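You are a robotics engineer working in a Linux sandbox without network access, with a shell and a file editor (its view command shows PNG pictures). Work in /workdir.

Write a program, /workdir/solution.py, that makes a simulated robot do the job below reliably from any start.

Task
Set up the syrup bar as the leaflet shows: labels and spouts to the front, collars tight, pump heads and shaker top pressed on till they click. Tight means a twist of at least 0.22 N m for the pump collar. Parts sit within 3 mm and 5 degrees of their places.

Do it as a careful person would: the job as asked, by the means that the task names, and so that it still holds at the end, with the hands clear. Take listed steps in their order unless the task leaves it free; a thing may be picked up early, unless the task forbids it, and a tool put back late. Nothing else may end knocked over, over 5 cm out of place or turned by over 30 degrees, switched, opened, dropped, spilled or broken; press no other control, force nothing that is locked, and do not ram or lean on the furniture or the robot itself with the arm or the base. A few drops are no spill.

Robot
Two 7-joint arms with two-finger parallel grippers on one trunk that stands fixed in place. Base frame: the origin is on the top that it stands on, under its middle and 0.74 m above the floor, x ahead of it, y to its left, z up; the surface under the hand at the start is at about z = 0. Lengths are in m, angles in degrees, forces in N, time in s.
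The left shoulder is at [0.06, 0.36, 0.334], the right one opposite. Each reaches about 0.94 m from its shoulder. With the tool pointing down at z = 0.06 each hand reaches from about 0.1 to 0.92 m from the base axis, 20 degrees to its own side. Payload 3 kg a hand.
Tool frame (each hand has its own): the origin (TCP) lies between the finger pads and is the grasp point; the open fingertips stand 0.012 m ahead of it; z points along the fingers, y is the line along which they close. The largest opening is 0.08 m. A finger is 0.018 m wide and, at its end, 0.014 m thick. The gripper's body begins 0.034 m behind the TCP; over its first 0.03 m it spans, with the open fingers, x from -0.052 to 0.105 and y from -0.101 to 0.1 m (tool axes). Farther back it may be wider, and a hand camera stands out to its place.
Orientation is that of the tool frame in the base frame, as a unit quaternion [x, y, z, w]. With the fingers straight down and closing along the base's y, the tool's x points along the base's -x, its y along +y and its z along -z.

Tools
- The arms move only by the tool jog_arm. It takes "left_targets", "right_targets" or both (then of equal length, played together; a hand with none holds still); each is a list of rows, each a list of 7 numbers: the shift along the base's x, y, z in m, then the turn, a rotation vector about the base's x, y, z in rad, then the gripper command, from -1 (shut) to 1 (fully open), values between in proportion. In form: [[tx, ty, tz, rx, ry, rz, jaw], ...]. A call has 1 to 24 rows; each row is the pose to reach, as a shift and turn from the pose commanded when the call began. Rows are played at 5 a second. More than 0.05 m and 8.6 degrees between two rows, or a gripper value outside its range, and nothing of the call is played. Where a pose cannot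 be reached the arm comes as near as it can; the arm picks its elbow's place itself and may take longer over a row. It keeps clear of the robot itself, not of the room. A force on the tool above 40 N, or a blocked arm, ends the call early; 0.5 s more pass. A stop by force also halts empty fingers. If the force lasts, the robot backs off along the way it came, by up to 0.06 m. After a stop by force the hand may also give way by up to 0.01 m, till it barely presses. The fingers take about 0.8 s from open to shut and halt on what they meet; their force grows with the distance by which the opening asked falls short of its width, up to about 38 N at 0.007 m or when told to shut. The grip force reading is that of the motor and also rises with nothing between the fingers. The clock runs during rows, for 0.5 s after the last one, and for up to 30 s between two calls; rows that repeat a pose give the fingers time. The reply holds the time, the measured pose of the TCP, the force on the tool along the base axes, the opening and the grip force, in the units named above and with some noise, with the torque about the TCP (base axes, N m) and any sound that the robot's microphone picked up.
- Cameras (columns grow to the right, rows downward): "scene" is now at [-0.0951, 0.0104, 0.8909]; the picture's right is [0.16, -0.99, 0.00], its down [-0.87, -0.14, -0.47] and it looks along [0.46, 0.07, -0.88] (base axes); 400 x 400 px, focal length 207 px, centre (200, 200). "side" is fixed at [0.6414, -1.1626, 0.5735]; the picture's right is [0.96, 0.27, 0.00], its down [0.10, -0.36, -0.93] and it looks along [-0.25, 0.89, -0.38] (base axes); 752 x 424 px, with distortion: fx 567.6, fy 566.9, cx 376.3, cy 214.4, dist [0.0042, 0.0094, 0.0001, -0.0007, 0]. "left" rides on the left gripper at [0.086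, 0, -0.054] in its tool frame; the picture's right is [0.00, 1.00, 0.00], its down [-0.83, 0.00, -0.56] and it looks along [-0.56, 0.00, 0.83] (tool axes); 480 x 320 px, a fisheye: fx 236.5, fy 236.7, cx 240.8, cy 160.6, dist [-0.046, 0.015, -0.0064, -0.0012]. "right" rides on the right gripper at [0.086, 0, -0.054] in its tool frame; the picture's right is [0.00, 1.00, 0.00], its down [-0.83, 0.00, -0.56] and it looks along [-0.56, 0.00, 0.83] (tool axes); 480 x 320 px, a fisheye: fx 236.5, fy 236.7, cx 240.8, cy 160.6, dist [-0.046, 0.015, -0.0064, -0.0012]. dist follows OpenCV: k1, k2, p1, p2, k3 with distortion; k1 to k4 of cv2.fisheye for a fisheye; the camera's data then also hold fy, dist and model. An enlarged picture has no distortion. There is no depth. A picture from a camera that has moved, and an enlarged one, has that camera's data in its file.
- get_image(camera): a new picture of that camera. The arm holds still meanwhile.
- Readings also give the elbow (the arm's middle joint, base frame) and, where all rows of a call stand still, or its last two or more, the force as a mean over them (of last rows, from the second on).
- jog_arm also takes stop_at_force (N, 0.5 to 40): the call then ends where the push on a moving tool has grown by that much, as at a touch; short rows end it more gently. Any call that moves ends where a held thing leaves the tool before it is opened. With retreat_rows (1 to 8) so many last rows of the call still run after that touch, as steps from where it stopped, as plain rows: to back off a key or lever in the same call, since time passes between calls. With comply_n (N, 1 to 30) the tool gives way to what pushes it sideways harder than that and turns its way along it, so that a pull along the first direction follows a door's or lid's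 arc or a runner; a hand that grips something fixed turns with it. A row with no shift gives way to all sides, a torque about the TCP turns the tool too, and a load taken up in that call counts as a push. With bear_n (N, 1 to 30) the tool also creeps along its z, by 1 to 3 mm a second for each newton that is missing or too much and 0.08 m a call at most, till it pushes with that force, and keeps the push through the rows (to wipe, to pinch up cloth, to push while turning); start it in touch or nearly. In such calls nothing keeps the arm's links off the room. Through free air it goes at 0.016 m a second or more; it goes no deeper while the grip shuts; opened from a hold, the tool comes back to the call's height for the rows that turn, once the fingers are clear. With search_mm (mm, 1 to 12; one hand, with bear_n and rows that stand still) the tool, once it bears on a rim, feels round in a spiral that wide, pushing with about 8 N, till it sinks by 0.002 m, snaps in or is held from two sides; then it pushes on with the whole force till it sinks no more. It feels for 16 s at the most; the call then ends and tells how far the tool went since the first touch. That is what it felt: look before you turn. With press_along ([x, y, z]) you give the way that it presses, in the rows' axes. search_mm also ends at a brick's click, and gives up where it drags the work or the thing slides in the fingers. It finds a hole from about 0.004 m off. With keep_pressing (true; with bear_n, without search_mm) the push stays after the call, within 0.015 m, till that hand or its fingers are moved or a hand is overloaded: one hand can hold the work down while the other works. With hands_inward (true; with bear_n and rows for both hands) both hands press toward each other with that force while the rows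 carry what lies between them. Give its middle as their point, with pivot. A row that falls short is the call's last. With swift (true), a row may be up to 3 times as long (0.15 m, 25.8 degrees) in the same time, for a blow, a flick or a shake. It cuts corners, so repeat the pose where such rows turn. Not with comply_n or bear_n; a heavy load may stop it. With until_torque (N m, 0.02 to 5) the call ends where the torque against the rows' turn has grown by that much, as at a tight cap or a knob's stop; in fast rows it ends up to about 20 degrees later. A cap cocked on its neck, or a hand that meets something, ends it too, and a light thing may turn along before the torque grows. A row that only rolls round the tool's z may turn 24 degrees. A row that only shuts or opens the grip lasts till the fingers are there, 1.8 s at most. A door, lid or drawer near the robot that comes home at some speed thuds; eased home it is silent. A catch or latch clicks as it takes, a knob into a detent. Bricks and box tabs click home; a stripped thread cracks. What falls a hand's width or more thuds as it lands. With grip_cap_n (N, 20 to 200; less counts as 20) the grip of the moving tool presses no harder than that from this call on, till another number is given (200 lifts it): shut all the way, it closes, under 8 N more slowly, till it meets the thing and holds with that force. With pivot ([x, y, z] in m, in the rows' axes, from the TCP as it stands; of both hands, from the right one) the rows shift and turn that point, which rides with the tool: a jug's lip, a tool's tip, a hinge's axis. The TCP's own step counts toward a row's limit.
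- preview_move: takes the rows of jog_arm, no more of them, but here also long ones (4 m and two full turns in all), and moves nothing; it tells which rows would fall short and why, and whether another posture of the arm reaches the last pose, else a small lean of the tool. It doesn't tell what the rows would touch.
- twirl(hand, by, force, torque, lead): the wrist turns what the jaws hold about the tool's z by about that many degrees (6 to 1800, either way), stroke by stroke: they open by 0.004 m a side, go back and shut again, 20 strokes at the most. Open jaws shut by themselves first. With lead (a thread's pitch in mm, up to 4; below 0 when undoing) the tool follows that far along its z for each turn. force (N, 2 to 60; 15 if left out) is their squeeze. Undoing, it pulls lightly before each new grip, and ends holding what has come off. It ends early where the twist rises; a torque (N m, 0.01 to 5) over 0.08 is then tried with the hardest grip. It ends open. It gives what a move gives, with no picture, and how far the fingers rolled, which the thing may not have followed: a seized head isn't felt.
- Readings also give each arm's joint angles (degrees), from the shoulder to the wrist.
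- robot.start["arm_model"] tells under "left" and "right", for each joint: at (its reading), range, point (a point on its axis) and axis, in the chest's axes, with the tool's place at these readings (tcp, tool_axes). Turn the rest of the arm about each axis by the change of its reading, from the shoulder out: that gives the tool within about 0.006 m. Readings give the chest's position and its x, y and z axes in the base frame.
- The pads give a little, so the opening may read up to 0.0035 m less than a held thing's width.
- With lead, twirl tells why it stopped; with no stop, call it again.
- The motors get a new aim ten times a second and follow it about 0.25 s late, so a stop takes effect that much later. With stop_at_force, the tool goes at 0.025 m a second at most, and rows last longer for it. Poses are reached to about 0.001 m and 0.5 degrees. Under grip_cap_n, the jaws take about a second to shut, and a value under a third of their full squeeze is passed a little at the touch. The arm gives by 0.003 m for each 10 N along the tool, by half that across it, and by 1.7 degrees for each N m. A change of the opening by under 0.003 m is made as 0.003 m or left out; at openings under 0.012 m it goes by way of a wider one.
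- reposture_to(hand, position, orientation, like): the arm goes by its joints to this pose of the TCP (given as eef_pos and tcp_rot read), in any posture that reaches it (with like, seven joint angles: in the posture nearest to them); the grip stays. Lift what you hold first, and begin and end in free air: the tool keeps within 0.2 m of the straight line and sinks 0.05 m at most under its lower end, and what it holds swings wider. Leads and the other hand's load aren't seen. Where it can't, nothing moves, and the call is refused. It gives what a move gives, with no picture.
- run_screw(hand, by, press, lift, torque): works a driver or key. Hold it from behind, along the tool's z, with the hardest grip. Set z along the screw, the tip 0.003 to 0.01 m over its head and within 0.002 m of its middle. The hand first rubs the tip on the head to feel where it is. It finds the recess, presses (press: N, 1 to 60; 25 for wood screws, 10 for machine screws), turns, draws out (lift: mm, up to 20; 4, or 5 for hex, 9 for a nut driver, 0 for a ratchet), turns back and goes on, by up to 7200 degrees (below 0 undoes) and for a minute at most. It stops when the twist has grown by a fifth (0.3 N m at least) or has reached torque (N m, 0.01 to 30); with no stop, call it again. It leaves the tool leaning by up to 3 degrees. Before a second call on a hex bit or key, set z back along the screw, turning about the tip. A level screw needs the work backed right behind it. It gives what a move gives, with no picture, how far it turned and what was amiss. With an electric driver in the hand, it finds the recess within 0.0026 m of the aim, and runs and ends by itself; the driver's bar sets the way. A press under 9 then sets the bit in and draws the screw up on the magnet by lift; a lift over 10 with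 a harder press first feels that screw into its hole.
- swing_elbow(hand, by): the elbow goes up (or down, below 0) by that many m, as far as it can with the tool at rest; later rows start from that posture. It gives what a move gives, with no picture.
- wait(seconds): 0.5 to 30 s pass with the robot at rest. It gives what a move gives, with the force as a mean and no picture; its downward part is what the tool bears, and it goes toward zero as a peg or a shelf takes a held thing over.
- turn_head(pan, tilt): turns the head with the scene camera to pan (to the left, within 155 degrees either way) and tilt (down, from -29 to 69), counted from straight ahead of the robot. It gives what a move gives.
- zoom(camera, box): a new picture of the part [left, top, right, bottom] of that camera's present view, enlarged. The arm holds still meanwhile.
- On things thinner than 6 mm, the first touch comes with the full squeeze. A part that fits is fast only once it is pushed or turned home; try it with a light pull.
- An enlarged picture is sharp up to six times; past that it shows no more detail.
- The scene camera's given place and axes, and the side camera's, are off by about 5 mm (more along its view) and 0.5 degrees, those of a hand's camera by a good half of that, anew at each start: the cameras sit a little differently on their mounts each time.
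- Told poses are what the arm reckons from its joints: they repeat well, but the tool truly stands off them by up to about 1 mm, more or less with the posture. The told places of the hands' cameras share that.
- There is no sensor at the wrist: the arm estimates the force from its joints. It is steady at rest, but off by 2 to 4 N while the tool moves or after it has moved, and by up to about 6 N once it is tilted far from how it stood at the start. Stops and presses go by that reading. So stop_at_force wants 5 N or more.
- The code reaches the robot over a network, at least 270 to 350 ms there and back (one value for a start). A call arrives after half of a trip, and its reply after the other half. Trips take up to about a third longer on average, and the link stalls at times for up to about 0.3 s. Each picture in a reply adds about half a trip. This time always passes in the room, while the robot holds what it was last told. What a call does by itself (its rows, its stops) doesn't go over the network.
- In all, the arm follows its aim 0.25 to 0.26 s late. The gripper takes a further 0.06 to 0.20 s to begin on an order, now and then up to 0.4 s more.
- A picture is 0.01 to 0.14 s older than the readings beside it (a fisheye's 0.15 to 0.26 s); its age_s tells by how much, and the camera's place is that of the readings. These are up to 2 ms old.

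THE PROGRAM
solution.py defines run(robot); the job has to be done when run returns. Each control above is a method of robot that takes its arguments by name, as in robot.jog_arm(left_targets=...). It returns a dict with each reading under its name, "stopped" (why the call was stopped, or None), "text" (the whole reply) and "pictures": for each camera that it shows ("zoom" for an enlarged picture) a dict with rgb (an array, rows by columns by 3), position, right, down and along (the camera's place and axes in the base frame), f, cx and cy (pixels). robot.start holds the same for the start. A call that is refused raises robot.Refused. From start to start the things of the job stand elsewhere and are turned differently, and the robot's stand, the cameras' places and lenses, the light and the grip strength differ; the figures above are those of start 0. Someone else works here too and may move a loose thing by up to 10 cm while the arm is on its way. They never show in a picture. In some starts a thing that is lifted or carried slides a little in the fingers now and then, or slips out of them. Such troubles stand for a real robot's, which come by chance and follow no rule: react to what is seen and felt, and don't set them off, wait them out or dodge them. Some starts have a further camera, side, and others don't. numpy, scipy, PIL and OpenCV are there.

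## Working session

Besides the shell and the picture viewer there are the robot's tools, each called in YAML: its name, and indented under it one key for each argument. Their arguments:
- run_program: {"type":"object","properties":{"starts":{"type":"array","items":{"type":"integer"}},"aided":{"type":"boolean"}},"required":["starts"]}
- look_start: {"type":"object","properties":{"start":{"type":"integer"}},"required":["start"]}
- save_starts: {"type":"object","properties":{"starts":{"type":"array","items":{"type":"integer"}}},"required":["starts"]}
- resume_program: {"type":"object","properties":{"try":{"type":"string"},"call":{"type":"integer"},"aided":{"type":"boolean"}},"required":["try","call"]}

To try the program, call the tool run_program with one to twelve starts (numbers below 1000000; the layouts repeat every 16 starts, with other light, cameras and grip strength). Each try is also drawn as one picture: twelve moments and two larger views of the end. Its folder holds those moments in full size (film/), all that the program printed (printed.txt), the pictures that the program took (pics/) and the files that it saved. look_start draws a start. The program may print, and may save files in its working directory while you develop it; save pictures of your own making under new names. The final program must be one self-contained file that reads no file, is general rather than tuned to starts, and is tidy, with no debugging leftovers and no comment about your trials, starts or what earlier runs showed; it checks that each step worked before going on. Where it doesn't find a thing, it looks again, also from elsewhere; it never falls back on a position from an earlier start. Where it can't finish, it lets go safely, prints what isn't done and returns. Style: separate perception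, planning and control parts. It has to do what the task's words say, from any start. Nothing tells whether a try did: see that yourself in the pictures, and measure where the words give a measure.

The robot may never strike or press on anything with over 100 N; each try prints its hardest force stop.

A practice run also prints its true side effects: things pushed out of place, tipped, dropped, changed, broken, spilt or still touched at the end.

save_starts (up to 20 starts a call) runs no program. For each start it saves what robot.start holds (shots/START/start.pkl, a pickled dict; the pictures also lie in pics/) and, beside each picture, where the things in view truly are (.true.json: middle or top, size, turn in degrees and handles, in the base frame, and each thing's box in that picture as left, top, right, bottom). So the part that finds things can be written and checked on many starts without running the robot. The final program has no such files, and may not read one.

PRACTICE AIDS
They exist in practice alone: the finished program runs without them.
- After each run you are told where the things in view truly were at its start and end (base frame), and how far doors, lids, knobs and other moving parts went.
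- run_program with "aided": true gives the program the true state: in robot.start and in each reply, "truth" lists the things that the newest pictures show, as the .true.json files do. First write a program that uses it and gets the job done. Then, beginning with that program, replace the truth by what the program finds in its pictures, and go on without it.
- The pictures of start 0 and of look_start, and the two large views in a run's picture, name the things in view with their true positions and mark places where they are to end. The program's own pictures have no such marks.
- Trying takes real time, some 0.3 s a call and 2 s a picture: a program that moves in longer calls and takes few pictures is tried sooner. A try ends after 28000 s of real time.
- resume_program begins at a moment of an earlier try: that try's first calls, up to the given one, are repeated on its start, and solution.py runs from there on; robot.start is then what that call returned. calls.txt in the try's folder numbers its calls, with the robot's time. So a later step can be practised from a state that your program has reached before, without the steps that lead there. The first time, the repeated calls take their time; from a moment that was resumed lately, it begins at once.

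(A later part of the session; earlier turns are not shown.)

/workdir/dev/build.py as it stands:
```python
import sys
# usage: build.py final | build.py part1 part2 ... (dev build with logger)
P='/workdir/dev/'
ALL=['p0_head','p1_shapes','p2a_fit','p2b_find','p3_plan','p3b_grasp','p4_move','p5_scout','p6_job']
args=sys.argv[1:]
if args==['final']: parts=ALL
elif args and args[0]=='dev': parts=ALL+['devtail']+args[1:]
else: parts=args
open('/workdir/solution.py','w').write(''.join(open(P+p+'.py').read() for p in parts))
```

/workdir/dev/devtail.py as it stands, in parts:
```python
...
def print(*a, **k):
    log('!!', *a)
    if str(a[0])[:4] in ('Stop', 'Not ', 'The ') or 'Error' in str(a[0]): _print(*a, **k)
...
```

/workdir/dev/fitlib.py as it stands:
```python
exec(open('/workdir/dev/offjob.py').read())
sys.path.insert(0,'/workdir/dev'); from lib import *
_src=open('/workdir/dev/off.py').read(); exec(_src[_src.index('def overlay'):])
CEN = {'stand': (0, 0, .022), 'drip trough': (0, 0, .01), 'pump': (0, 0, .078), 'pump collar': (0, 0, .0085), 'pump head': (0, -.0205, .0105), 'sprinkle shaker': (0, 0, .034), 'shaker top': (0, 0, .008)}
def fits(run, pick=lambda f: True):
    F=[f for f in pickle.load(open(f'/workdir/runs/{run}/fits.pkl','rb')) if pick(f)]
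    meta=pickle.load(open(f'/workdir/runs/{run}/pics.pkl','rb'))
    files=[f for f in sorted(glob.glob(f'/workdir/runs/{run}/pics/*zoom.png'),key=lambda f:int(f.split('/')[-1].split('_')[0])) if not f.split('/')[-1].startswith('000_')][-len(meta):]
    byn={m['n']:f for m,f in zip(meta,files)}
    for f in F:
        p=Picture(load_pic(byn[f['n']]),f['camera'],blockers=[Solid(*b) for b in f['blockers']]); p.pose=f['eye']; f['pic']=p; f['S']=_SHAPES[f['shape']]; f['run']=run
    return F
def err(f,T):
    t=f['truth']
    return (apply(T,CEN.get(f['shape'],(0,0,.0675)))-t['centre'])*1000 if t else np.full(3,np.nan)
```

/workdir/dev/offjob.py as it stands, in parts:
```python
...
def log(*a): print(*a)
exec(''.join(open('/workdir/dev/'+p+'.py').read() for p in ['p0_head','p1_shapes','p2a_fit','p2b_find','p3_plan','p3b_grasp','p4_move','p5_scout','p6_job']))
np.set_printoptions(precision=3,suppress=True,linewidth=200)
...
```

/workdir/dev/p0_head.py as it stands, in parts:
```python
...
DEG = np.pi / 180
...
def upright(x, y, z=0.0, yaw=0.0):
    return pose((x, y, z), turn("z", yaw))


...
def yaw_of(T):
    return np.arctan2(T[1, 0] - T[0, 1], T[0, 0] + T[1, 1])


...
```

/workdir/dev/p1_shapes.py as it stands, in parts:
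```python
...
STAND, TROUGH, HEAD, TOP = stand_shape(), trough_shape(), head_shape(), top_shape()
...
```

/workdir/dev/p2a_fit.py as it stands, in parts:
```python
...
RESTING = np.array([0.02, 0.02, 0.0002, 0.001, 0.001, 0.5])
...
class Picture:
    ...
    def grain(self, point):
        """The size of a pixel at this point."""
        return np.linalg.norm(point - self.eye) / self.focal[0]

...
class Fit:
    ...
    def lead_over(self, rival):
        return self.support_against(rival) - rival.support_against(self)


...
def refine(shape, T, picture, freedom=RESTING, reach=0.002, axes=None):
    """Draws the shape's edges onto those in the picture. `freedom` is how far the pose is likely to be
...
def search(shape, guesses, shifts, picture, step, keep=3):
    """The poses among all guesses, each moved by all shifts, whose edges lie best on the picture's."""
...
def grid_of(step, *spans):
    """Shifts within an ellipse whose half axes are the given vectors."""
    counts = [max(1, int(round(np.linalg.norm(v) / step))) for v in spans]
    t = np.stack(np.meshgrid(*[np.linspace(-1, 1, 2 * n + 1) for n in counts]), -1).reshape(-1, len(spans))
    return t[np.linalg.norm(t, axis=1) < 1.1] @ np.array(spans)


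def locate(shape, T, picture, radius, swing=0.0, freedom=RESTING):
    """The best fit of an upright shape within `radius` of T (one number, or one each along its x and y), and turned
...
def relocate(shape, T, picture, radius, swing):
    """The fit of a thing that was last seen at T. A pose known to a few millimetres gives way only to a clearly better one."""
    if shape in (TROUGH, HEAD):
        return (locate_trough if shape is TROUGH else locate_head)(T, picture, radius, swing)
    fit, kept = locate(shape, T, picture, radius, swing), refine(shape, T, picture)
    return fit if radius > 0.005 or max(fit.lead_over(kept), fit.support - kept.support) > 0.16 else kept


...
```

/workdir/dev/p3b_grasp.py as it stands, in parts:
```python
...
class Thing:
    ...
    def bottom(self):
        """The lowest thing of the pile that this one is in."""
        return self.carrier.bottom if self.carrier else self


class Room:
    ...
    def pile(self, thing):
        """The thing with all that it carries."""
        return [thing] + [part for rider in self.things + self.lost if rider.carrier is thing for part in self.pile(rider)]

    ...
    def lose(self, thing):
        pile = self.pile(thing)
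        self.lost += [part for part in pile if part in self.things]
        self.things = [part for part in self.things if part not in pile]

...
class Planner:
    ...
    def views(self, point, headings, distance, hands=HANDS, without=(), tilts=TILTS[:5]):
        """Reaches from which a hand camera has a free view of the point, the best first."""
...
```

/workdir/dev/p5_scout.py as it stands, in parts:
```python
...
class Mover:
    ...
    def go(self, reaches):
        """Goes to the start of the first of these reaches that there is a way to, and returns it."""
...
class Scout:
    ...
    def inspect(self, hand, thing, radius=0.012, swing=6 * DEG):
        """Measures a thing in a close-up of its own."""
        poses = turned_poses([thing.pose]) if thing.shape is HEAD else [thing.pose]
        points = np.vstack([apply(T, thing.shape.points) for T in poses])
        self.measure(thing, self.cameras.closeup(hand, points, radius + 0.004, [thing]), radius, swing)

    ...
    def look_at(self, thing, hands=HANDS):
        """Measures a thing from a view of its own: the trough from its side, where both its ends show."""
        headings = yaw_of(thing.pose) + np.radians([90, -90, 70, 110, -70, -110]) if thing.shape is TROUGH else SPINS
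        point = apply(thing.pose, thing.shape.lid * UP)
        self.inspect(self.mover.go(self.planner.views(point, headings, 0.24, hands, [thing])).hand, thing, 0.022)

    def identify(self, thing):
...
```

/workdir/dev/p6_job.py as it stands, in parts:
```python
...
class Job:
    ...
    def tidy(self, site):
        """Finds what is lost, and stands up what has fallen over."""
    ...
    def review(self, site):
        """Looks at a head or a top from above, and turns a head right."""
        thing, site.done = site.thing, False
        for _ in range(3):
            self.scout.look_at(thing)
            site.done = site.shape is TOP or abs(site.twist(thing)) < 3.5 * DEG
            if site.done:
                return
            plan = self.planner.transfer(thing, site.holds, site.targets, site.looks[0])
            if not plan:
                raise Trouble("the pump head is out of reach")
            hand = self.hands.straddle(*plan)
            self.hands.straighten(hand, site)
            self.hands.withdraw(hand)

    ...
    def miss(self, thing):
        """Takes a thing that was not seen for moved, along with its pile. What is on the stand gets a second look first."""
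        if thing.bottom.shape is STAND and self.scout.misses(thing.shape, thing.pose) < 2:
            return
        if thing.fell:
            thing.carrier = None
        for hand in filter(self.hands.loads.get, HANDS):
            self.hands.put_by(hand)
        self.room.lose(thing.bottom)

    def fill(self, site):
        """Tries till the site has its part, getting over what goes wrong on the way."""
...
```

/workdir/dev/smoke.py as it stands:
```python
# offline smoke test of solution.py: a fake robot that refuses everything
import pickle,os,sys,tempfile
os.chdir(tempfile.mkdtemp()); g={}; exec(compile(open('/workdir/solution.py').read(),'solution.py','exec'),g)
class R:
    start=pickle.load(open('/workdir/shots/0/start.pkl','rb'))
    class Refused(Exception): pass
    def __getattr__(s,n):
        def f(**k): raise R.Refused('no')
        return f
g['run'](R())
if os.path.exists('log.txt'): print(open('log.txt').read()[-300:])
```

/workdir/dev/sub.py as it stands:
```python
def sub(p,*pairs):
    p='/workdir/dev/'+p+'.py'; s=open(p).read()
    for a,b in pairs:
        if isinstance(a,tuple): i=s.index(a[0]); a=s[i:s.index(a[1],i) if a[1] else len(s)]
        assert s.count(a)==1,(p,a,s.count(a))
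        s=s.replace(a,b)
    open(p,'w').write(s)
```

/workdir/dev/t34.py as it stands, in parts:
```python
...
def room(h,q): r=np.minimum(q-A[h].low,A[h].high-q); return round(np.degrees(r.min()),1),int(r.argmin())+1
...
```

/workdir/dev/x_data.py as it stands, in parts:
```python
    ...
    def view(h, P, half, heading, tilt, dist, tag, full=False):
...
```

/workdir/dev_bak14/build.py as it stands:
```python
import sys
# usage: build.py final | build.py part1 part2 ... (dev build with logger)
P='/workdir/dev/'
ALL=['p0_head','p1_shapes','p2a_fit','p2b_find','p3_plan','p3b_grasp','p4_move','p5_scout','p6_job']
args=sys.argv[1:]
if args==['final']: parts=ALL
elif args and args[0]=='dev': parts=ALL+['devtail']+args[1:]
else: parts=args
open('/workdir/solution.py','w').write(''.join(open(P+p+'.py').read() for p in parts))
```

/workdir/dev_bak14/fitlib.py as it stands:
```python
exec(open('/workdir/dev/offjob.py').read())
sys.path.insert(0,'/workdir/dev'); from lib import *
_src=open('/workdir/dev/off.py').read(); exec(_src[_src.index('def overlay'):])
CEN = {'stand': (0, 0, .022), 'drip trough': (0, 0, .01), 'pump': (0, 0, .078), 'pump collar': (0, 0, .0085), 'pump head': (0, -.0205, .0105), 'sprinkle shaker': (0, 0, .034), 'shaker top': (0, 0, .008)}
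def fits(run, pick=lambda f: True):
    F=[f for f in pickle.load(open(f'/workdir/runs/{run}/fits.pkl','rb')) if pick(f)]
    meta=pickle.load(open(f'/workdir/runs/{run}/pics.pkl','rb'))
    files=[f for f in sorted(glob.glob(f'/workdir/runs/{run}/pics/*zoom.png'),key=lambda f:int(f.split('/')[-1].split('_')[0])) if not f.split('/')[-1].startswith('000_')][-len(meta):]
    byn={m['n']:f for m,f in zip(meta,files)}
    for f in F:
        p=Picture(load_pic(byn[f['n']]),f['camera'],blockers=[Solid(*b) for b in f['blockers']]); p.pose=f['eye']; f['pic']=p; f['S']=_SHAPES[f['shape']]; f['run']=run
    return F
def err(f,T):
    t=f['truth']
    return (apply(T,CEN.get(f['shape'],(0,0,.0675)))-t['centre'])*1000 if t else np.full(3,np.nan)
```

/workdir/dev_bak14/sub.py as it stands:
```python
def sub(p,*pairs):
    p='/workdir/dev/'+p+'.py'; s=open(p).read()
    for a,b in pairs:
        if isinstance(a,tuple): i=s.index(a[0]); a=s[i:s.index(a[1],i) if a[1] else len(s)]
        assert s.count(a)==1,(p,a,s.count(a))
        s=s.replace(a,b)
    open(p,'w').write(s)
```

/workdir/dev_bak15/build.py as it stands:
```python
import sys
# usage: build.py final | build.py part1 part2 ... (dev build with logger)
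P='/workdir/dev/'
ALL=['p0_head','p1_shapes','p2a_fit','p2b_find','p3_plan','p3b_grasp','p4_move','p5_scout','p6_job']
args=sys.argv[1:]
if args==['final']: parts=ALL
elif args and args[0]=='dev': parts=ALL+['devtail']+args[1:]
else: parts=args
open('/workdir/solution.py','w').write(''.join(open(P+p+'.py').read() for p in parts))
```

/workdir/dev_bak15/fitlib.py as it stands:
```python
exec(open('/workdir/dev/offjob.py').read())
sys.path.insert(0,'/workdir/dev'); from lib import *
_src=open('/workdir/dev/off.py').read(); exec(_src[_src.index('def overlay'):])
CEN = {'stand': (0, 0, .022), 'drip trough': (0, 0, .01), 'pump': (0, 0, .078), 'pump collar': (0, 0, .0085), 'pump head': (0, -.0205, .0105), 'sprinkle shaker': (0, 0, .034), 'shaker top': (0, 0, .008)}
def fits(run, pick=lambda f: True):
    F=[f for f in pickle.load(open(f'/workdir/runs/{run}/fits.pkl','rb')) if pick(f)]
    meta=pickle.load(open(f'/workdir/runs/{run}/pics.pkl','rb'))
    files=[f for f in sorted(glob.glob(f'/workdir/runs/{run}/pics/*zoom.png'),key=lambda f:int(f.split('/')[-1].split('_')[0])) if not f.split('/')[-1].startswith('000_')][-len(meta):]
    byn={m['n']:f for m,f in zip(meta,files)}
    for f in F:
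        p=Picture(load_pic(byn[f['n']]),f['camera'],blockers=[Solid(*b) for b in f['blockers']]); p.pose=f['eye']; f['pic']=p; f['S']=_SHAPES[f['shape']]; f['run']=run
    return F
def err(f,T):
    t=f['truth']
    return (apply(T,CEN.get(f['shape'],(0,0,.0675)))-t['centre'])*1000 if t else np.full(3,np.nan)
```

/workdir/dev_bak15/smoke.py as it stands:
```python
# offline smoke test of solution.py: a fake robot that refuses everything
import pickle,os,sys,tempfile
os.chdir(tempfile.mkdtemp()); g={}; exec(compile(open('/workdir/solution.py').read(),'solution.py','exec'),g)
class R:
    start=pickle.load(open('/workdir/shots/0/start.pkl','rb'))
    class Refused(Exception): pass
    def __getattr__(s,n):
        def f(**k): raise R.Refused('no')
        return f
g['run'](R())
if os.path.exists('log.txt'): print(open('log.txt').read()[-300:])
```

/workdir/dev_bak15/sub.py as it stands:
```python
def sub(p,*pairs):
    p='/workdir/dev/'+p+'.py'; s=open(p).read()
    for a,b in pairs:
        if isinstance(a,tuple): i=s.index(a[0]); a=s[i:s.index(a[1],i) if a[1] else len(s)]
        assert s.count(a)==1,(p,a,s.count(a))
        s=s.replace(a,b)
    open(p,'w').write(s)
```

```bash
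cd /workdir; export OMP_NUM_THREADS=1 OPENBLAS_NUM_THREADS=1
cat > dev/t46.py <<'EOF'
exec(open('/workdir/dev/fitlib.py').read())
F=fits('048_start238',lambda f:f['kind']=='rest' and f['n']>=564 and f['shape']=='shaker top')
for f in F[::5]:
    S,P,T=f['S'],f['pic'],f['T']
    print(f['n'],f['args'],len(P.blockers),T[:3,3],np.degrees(yaw_of(T)),'kept',refine(S,T,P).support,'locate',locate(S,T,P,*f['args']).support, P.grain(T[:3,3]))
    step=.022/14
    gs=[T@upright(0,0,0,y*DEG) for y in (-6,0,6)]
    for st in search(S,gs,grid_of(step,*(T[:3,:2]*.022).T),P,step,5):
        r=refine(S,st,P,RESTING,2*step); print('   ',(st-T)[:3,3]*1000,np.degrees(yaw_of(st)-yaw_of(T)),'->',(r.pose-T)[:3,3]*1000,r.support)
EOF
python3 dev/t46.py; grep -n "^def refine" -A42 dev/p2a_fit.py; sed -n '/#547/,/#556/p' runs/048_start238/log.txt | cut -c1-170
```

```text
564 (0.022, 0.10471975511965978) 145 [ 0.403 -0.228  0.074] 149.821122505854 kept 0.7744226135408256 locate 0.22395042145426441 0.00022274155313658836
    [-1.58  -2.717  0.   ] 0.0 -> [-1.666 -3.089 -0.004] 0.20614331300701805
    [ -7.678 -10.078   0.   ] 0.0 -> [ -7.146 -10.371   0.013] 0.22395042145426441
    [-1.927  2.938  0.   ] 0.0 -> [-1.724  1.661  0.013] 0.20822684868137578
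    [11.059 19.018  0.   ] -6.000000000000009 -> [10.661 19.072 -0.03 ] 0.23727606512978633
    [ 4.422 -8.025  0.   ] 0.0 -> [ 4.725 -8.001  0.013] 0.09737241056956872
569 (0.022, 0.10471975511965978) 69 [ 0.403 -0.228  0.074] 149.821122505854 kept 0.7713361131168369 locate 0.7719277878383057 0.00022274162153473022
    [-1.358  0.79   0.   ] 0.0 -> [-1.142 -0.12  -0.003] 0.7719277878383057
    [-2.37  -4.075  0.   ] 0.0 -> [-2.587 -3.652 -0.024] 0.13384090481559796
    [ -7.678 -10.078   0.   ] 0.0 -> [ -7.129 -10.36    0.009] 0.2284832545027825
    [11.059 19.018  0.   ] -6.000000000000009 -> [10.865 18.663 -0.008] 0.23048533362446336
    [ 5.212 -6.667  0.   ] 5.999999999999983 -> [ 5.475 -6.58   0.009] 0.11225884241841405
191:def refine(shape, T, picture, freedom=RESTING, reach=0.002, axes=None):
192-    """Draws the shape's edges onto those in the picture. `freedom` is how far the pose is likely to be
193-    from T, as shifts and turns in the frame `axes`."""
194-    axes = T if axes is None else axes
195-    fit, state = Fit(T), np.zeros(6)
196-    finest = max(0.0004, 1.3 * picture.grain(T[:3, 3]))
197-    for window in np.r_[np.geomspace(max(reach, finest), finest, 6), finest, finest]:
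198-        outline = Outline(shape, fit.pose, picture)
199-        if len(outline.points) < 6:
200-            break
201-        offsets, sure, directions = outline.match(window)
202-        J = levers(outline.points, directions, shifted(axes, axes[:3, :3] @ state[:3]))
203-        weight = sure * min(1, 100 / len(sure)) / (0.6 * window) ** 2
204-        stiffness = np.diag(freedom ** -2.0) + J.T @ (J * weight[:, None])
205-        state = state + np.linalg.solve(stiffness, J.T @ (weight * offsets) - state / freedom ** 2)
206-        fit = Fit(axes @ twist(state) @ inverse(axes) @ T, outline.local[:, :3], directions, sure)
207-    return fit
208-
209-
210-def search(shape, guesses, shifts, picture, step, keep=3):
211-    """The poses among all guesses, each moved by all shifts, whose edges lie best on the picture's."""
212-    edges = picture.tones(0.7 * step / picture.grain(guesses[0][:3, 3])).edges
213-    scores = np.zeros((len(guesses), len(shifts)))
214-    for k, T in enumerate(guesses):
215-        outline = Outline(shape, T, picture)
216-        every = len(outline.points) // 120 + 1
217-        points, (nx, ny) = outline.points[::every], outline.across[::every].T
218-        uv = picture.project(points + shifts[:, None])
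219-        seen = picture.shows(uv)
220-        agreement = np.einsum("spk,kp->sp", sample(edges, uv), [nx * nx - ny * ny, 2 * nx * ny])
221-        scores[k] = (agreement * seen).sum(1) / (seen.sum(1) + 10)
222-    found = []
223-    for _ in range(keep):
224-        k, i = np.unravel_index(scores.argmax(), scores.shape)
225-        found.append(shifted(guesses[k], shifts[i]))
226-        near = [j for j, T in enumerate(guesses) if np.linalg.norm(rotation_between(T, guesses[k])) < 15 * DEG]
227-        scores[np.ix_(near, np.linalg.norm(shifts - shifts[i], axis=1) < 2.5 * step)] = -1
228-    return found
229-
230-
231-def grid_of(step, *spans):
232-    """Shifts within an ellipse whose half axes are the given vectors."""
233-    counts = [max(1, int(round(np.linalg.norm(v) / step))) for v in spans]
#547 reposture_to  l  t 1347.6 p [0.402, -0.2306, 0.1405] F [0.7, -0.5, -0.2] T [-0.01, 0.1, -0.1] w 0.0451 41.2 q [48.8, 44.5, 12.6, 79.9, -2.0, 69.5, -150.2] dq 4 
#548 zoom {'camera': 'left', 'box': [166, 61, 307, 287]}
   #548 in hand 0.62 160 [ 0.  -1.1  0.9] [-0.   0.1  0.3]  | before 
   #548 measure sprinkle shaker 0.53 291 moved [1.  1.3 0.1] -0.0 ERR [ 0.5 -0.1  0.1] yaw -0.0 tilt 0.0/0
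#549 jog_arm  l d=[0.6 0.3 0.9] j=-1.00 n=1 t 1349.6 p [0.4031, -0.2297, 0.1412] F [1.3, 0.2, -0.4] T [-0.21, 0.16, -0.05] w 0.0451 40.7  
#550 jog_arm {'stop_at_force': 8} l d=[  0.   0. -37.] j=-1.00 n=2 t 1351.9 p [0.4023, -0.2291, 0.1032] F [1.7, 0.9, -0.7] T [-0.21, 0.29, 0.03] w 0.0451 41.3  
#551 jog_arm  l d=[ 0.2 -0.2  0.2] j=-1.00 n=1 t 1353.0 p [0.4023, -0.2291, 0.1032] F [1.7, 0.9, -0.7] T [-0.17, 0.3, 0.0] w 0.0451 41.3  
#552 jog_arm  l d=[ 0.2 -0.2  0.2] j=-1.00 n=1 t 1354.0 p [0.4033, -0.2293, 0.1036] F [1.3, 0.8, -1.0] T [-0.2, 0.31, 0.02] w 0.0451 40.6  
#553 jog_arm  l d=[-0.4 -0.1 -0. ] j=-1.00 n=1 t 1355.2 p [0.4026, -0.2302, 0.104] F [0.8, 0.7, -0.7] T [-0.3, 0.09, 0.08] w 0.0451 40.9  
#554 jog_arm  l d=[ 0.   0.5 -0.2] j=-1.00 n=1 t 1356.2 p [0.4028, -0.2295, 0.1038] F [0.4, 0.8, -0.3] T [-0.32, 0.04, 0.04] w 0.0451 40.5  
#555 jog_arm {'stop_at_force': 7} l d=[  0.    0.  -20.4] j=-1.00 n=11 t 1358.2 p [0.4028, -0.2297, 0.0983] F [0.7, 0.8, -0.6] T [-0.18, 0.01, 0.02] w 0.0451 40.7  stoppe
#556 jog_arm {'stop_at_force': 11} l d=[  0.    0.  -17.3] j=-1.00 n=9 t 1360.0 p [0.4033, -0.2295, 0.0981] F [0.4, 0.6, 0.0] T [-0.15, 0.09, -0.06] w 0.0451 40.8  stoppe
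```

```bash
cd /workdir; cat > /tmp/e3.py <<'EOF'
exec(open('/workdir/dev/sub.py').read())
sub('p2a_fit', ('''    return fit if radius > 0.005 or max(fit.lead_over(kept), fit.support - kept.support) > 0.16 else kept
''','''    if radius > 0.005:
        return fit if fit.support > kept.support else kept
    return fit if max(fit.lead_over(kept), fit.support - kept.support) > 0.16 else kept
'''))
sub('p5_scout', ('''        """Measures a thing from a view of its own: the trough from its side, where both its ends show."""''',
'''        """Measures a thing from a view of its own: the trough from its side, where both its ends show. A view that does
        not show the thing is shunned from then on."""'''),
('''        self.inspect(self.mover.go(self.planner.views(point, headings, 0.24, hands, [thing])).hand, thing, 0.022)
''','''        view = self.mover.go(self.planner.views(point, headings, 0.24, hands, [thing]))
        self.planner.failed.append(view)
        self.inspect(view.hand, thing, 0.022)
        self.planner.failed.pop()
'''))
sub('p6_job', ('''along with its pile. What is on the stand gets a second look first."""
''','''along with its pile. What is on the stand gets a second look
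        first, and then stays in its place as long as the stand is seen."""
'''),
('''        self.room.lose(thing.bottom)

    def fill''','''        if thing.carrier and thing.bottom.shape is STAND:
            self.scout.look_at(thing.bottom)
        else:
            self.room.lose(thing.bottom)

    def fill'''),
('''        thing, site.done = site.thing, False
        for _ in range(3):
''','''        thing, site.done = site.thing, False
        self.tidy(site)
        for _ in range(3):
'''))
EOF
python3 /tmp/e3.py; sed -n '/def review/,/def explore/p' dev/p6_job.py; W=170 dev/ctx 048_start241 'drip trough: the hand did not' 14 50 | grep -v "zoom" | cut -c1-170 | head -75
```

```text
    def review(self, site):
        """Looks at a head or a top from above, and turns a head right."""
        thing, site.done = site.thing, False
        self.tidy(site)
        for _ in range(3):
            self.scout.look_at(thing)
            site.done = site.shape is TOP or abs(site.twist(thing)) < 3.5 * DEG
            if site.done:
                return
            plan = self.planner.transfer(thing, site.holds, site.targets, site.looks[0])
            if not plan:
                raise Trouble("the pump head is out of reach")
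            hand = self.hands.straddle(*plan)
            self.hands.straighten(hand, site)
            self.hands.withdraw(hand)

    def check(self, hand, site, thing):
        """Looks whether a part that has been set in stands right; if not, it stays a loose part."""
        try:
            self.scout.inspect(hand, thing, 0.008)
        except Missing:
            self.scout.look_at(thing)
        if thing.shape in FLASKS:
            self.scout.read_label(thing, by_sight=True)
        turned = thing.shape in FLASKS and abs(site.twist(thing)) > 4.5 * DEG
        if turned or apart(thing.pose, site.pose) > 0.005:
            raise Trouble(f"the {thing.shape.name} does not stand right")

    def miss(self, thing):
        """Takes a thing that was not seen for moved, along with its pile. What is on the stand gets a second look
        first, and then stays in its place as long as the stand is seen."""
        if thing.bottom.shape is STAND and self.scout.misses(thing.shape, thing.pose) < 2:
            return
        if thing.fell:
            thing.carrier = None
        for hand in filter(self.hands.loads.get, HANDS):
            self.hands.put_by(hand)
        if thing.carrier and thing.bottom.shape is STAND:
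            self.scout.look_at(thing.bottom)
        else:
            self.room.lose(thing.bottom)

    def fill(self, site):
        """Tries till the site has its part, getting over what goes wrong on the way."""
        last = None
        for _ in range(ATTEMPTS):
            try:
                self.hands.recover()
                if isinstance(last, Missing):
                    self.miss(last.thing)
                if not site.thing:
                    self.mount(site)
                if site.shape in (HEAD, TOP):
                    self.review(site)
                return
            except Trouble as trouble:
                print(f"{site.name}: {trouble}")
                last = trouble
        raise Trouble(f"the {site.name} could not be fitted")

    def explore(self):
 pump collar [ 169.67 -524.37 0. ] 0 ERR [ 0.7 -0.4 -0.5] yaw 0.0 tilt 0.0/0
#38 rep r p [0.4233 -0.3597 0.8421] F [-2.0 0.3 1.7] w 0.08 0.0 dq 3 
#39 rep l p [0.2222 -0.0857 0.2938] F [-0.9 -0.5 -0.3] w 0.08 0.0 dq 1 
#40 rep l p [0.222 -0.0856 0.1647] F [-0.8 -0.3 0.3] w 0.08 0.0 dq 2 
 #41 measure drip trough 0.74 275 moved [-0.3 0.9 -0.1] -0.1 ERR [-0.6 -0.1 -0.1] yaw -0.3 tilt 0.0/0
#42 rep l p [0.2505 -0.1187 0.1495] F [-0.8 0.3 -0.5] w 0.08 0.1 dq 2 
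#43 rep l p [0.2509 -0.1192 0.0899] F [-0.4 0.0 2.1] w 0.08 0.1 dq 1 
#44 jog l d=[0. 0. 0.] j=-0.55 n=1 p [0.2508 -0.1191 0.0898] F [-0.4 0.1 2.0] w 0.018 0.1 
 #45 measure drip trough 0.53 258 moved [ 0.4 0. -0. ] 0.1 ERR [-0.2 -0. -0. ] yaw -0.2 tilt 0.0/0
#46 jog l d=[ -0.2 6.1 -19.3] j=-0.55 n=2 p [0.2499 -0.1129 0.0703] F [-1.0 -1.7 -0.1] w 0.018 0.1 
 #47 TRUTH new place drip trough [0.29 -0.195 0.01] -87.0 0
#47 jog {F10} l d=[ -0.6 12.9 -48.3] j=-0.55 n=3 p [0.2496 -0.1035 0.0341] F [-0.4 -0.6 3.2] w 0.0178 0.1 stopped in row 3: FORCE
!! drip trough: the hand did not get through
#48 jog l d=[ 0.9 -14.6 55.4] j=-0.55 n=3 p [0.2501 -0.117 0.0892] F [-0.7 -2.0 0.2] w 0.018 0.1 
#49 rep l p [0.2222 -0.0844 0.2244] F [-0.9 -2.3 -1.0] w 0.018 0.0 dq 4 
#50 rep l p [0.2226 -0.0849 0.1646] F [-0.8 -1.1 0.8] w 0.018 0.1 dq 3 
 #51 measure drip trough 0.54 331 moved [ 17.9 -48.1 0. ] 0.3 
#52 rep l p [0.2493 -0.0999 0.1501] F [-1.4 -1.7 0.3] w 0.018 0.1 dq 1 
#53 rep l p [0.2499 -0.0998 0.0902] F [-1.3 -0.1 1.3] w 0.018 0.1 dq 2 
#54 jog l d=[0. 0. 0.] j=-0.55 n=1 p [0.2499 -0.0999 0.09] F [-1.3 -0.3 1.2] w 0.018 0.0 
 #55 measure drip trough 0.49 259 moved [ 0.9 0. -0.1] -0.1 
#56 jog l d=[ 18.8 -48.1 -20. ] j=-0.55 n=3 p [0.268 -0.1482 0.0695] F [-1.8 -2.1 0.9] w 0.018 0.0 
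#57 jog {F10} l d=[ 0. 0. -50.] j=-0.55 n=3 p [0.2685 -0.1483 0.0203] F [-1.4 -0.1 1.2] w 0.018 0.0 
 #58 measure drip trough 0.45 189 moved [0.2 0. 0. ] 0.4 
!! drip trough: the drip trough is not where it was
#67 jog l d=[ 0. 0. 70.] j=-0.55 n=4 p [0.2685 -0.1481 0.09] F [-1.7 -1.8 0.7] w 0.018 0.0 
#68 rep l p [0.2468 -0.0761 0.2146] F [-2.0 -1.2 0.5] w 0.018 0.1 dq 4 
 #69 found drip trough [ 285. -118. 0.] 
#70 rep l p [0.2383 -0.1033 0.1643] F [-0.9 -0.4 1.3] w 0.018 0.1 dq 1 
 #71 measure drip trough 0.65 325 moved [ 3.7 -55.8 -0. ] 0.1 ERR [-1.3 21.1 -0. ] yaw -0.0 tilt 0.0/0
#72 rep l p [0.2679 -0.1545 0.0835] F [-0.9 -0.7 -0.5] w 0.018 0.0 dq 1 
#73 jog l d=[0. 0. 0.] j=-0.55 n=1 p [0.2675 -0.1544 0.0835] F [-0.9 -0.8 -0.3] w 0.018 0.1 
 #74 measure drip trough 0.48 218 moved [0.3 0. 0. ] 0.2 ERR [-1. 21.1 0. ] yaw 0.2 tilt 0.0/0
#75 jog l d=[ 3.7 -45.9 -17.3] j=-0.55 n=3 p [0.2712 -0.1992 0.0665] F [0.1 -0.4 -0.6] w 0.018 0.0 
#76 jog {F10} l d=[ -1.4 25. -43.3] j=-0.55 n=3 p [0.2702 -0.1746 0.0232] F [-0.6 0.1 1.2] w 0.018 0.0 
 #77 measure drip trough 0.58 164 moved [-0.3 -0. 0. ] -0.3 ERR [-1.3 21.1 0. ] yaw -0.1 tilt 0.0/0
!! drip trough: the drip trough is not where it was
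#86 jog l d=[ 2. -34.9 60.6] j=-0.55 n=4 p [0.2718 -0.2096 0.0835] F [-2.7 -0.9 -1.1] w 0.018 0.1 
#87 rep l p [0.3801 -0.1508 0.2376] F [-1.4 -1.4 -0.7] w 0.018 0.1 dq 0 
#88 rep l p [0.2887 -0.0916 0.2138] F [-0.8 -1.2 1.1] w 0.018 0.0 dq 3 
```

```bash
cd /workdir; python3 dev/build.py dev && python3 dev/smoke.py | tail -2 | cut -c1-100; python3 dev/build.py final && python3 dev/smoke.py | tail -2 | cut -c1-100; grep -c "development logger" solution.py; awk 'length>140' solution.py | wc -l; wc -l solution.py
```

```text
REAL 0 cpu 1 MB 97

Stopped: the table could not be surveyed.
Not done, or not confirmed: drip trough, cake batter flask, chocolate flask, raspberry flask, mint f
0
0
2524 solution.py
```

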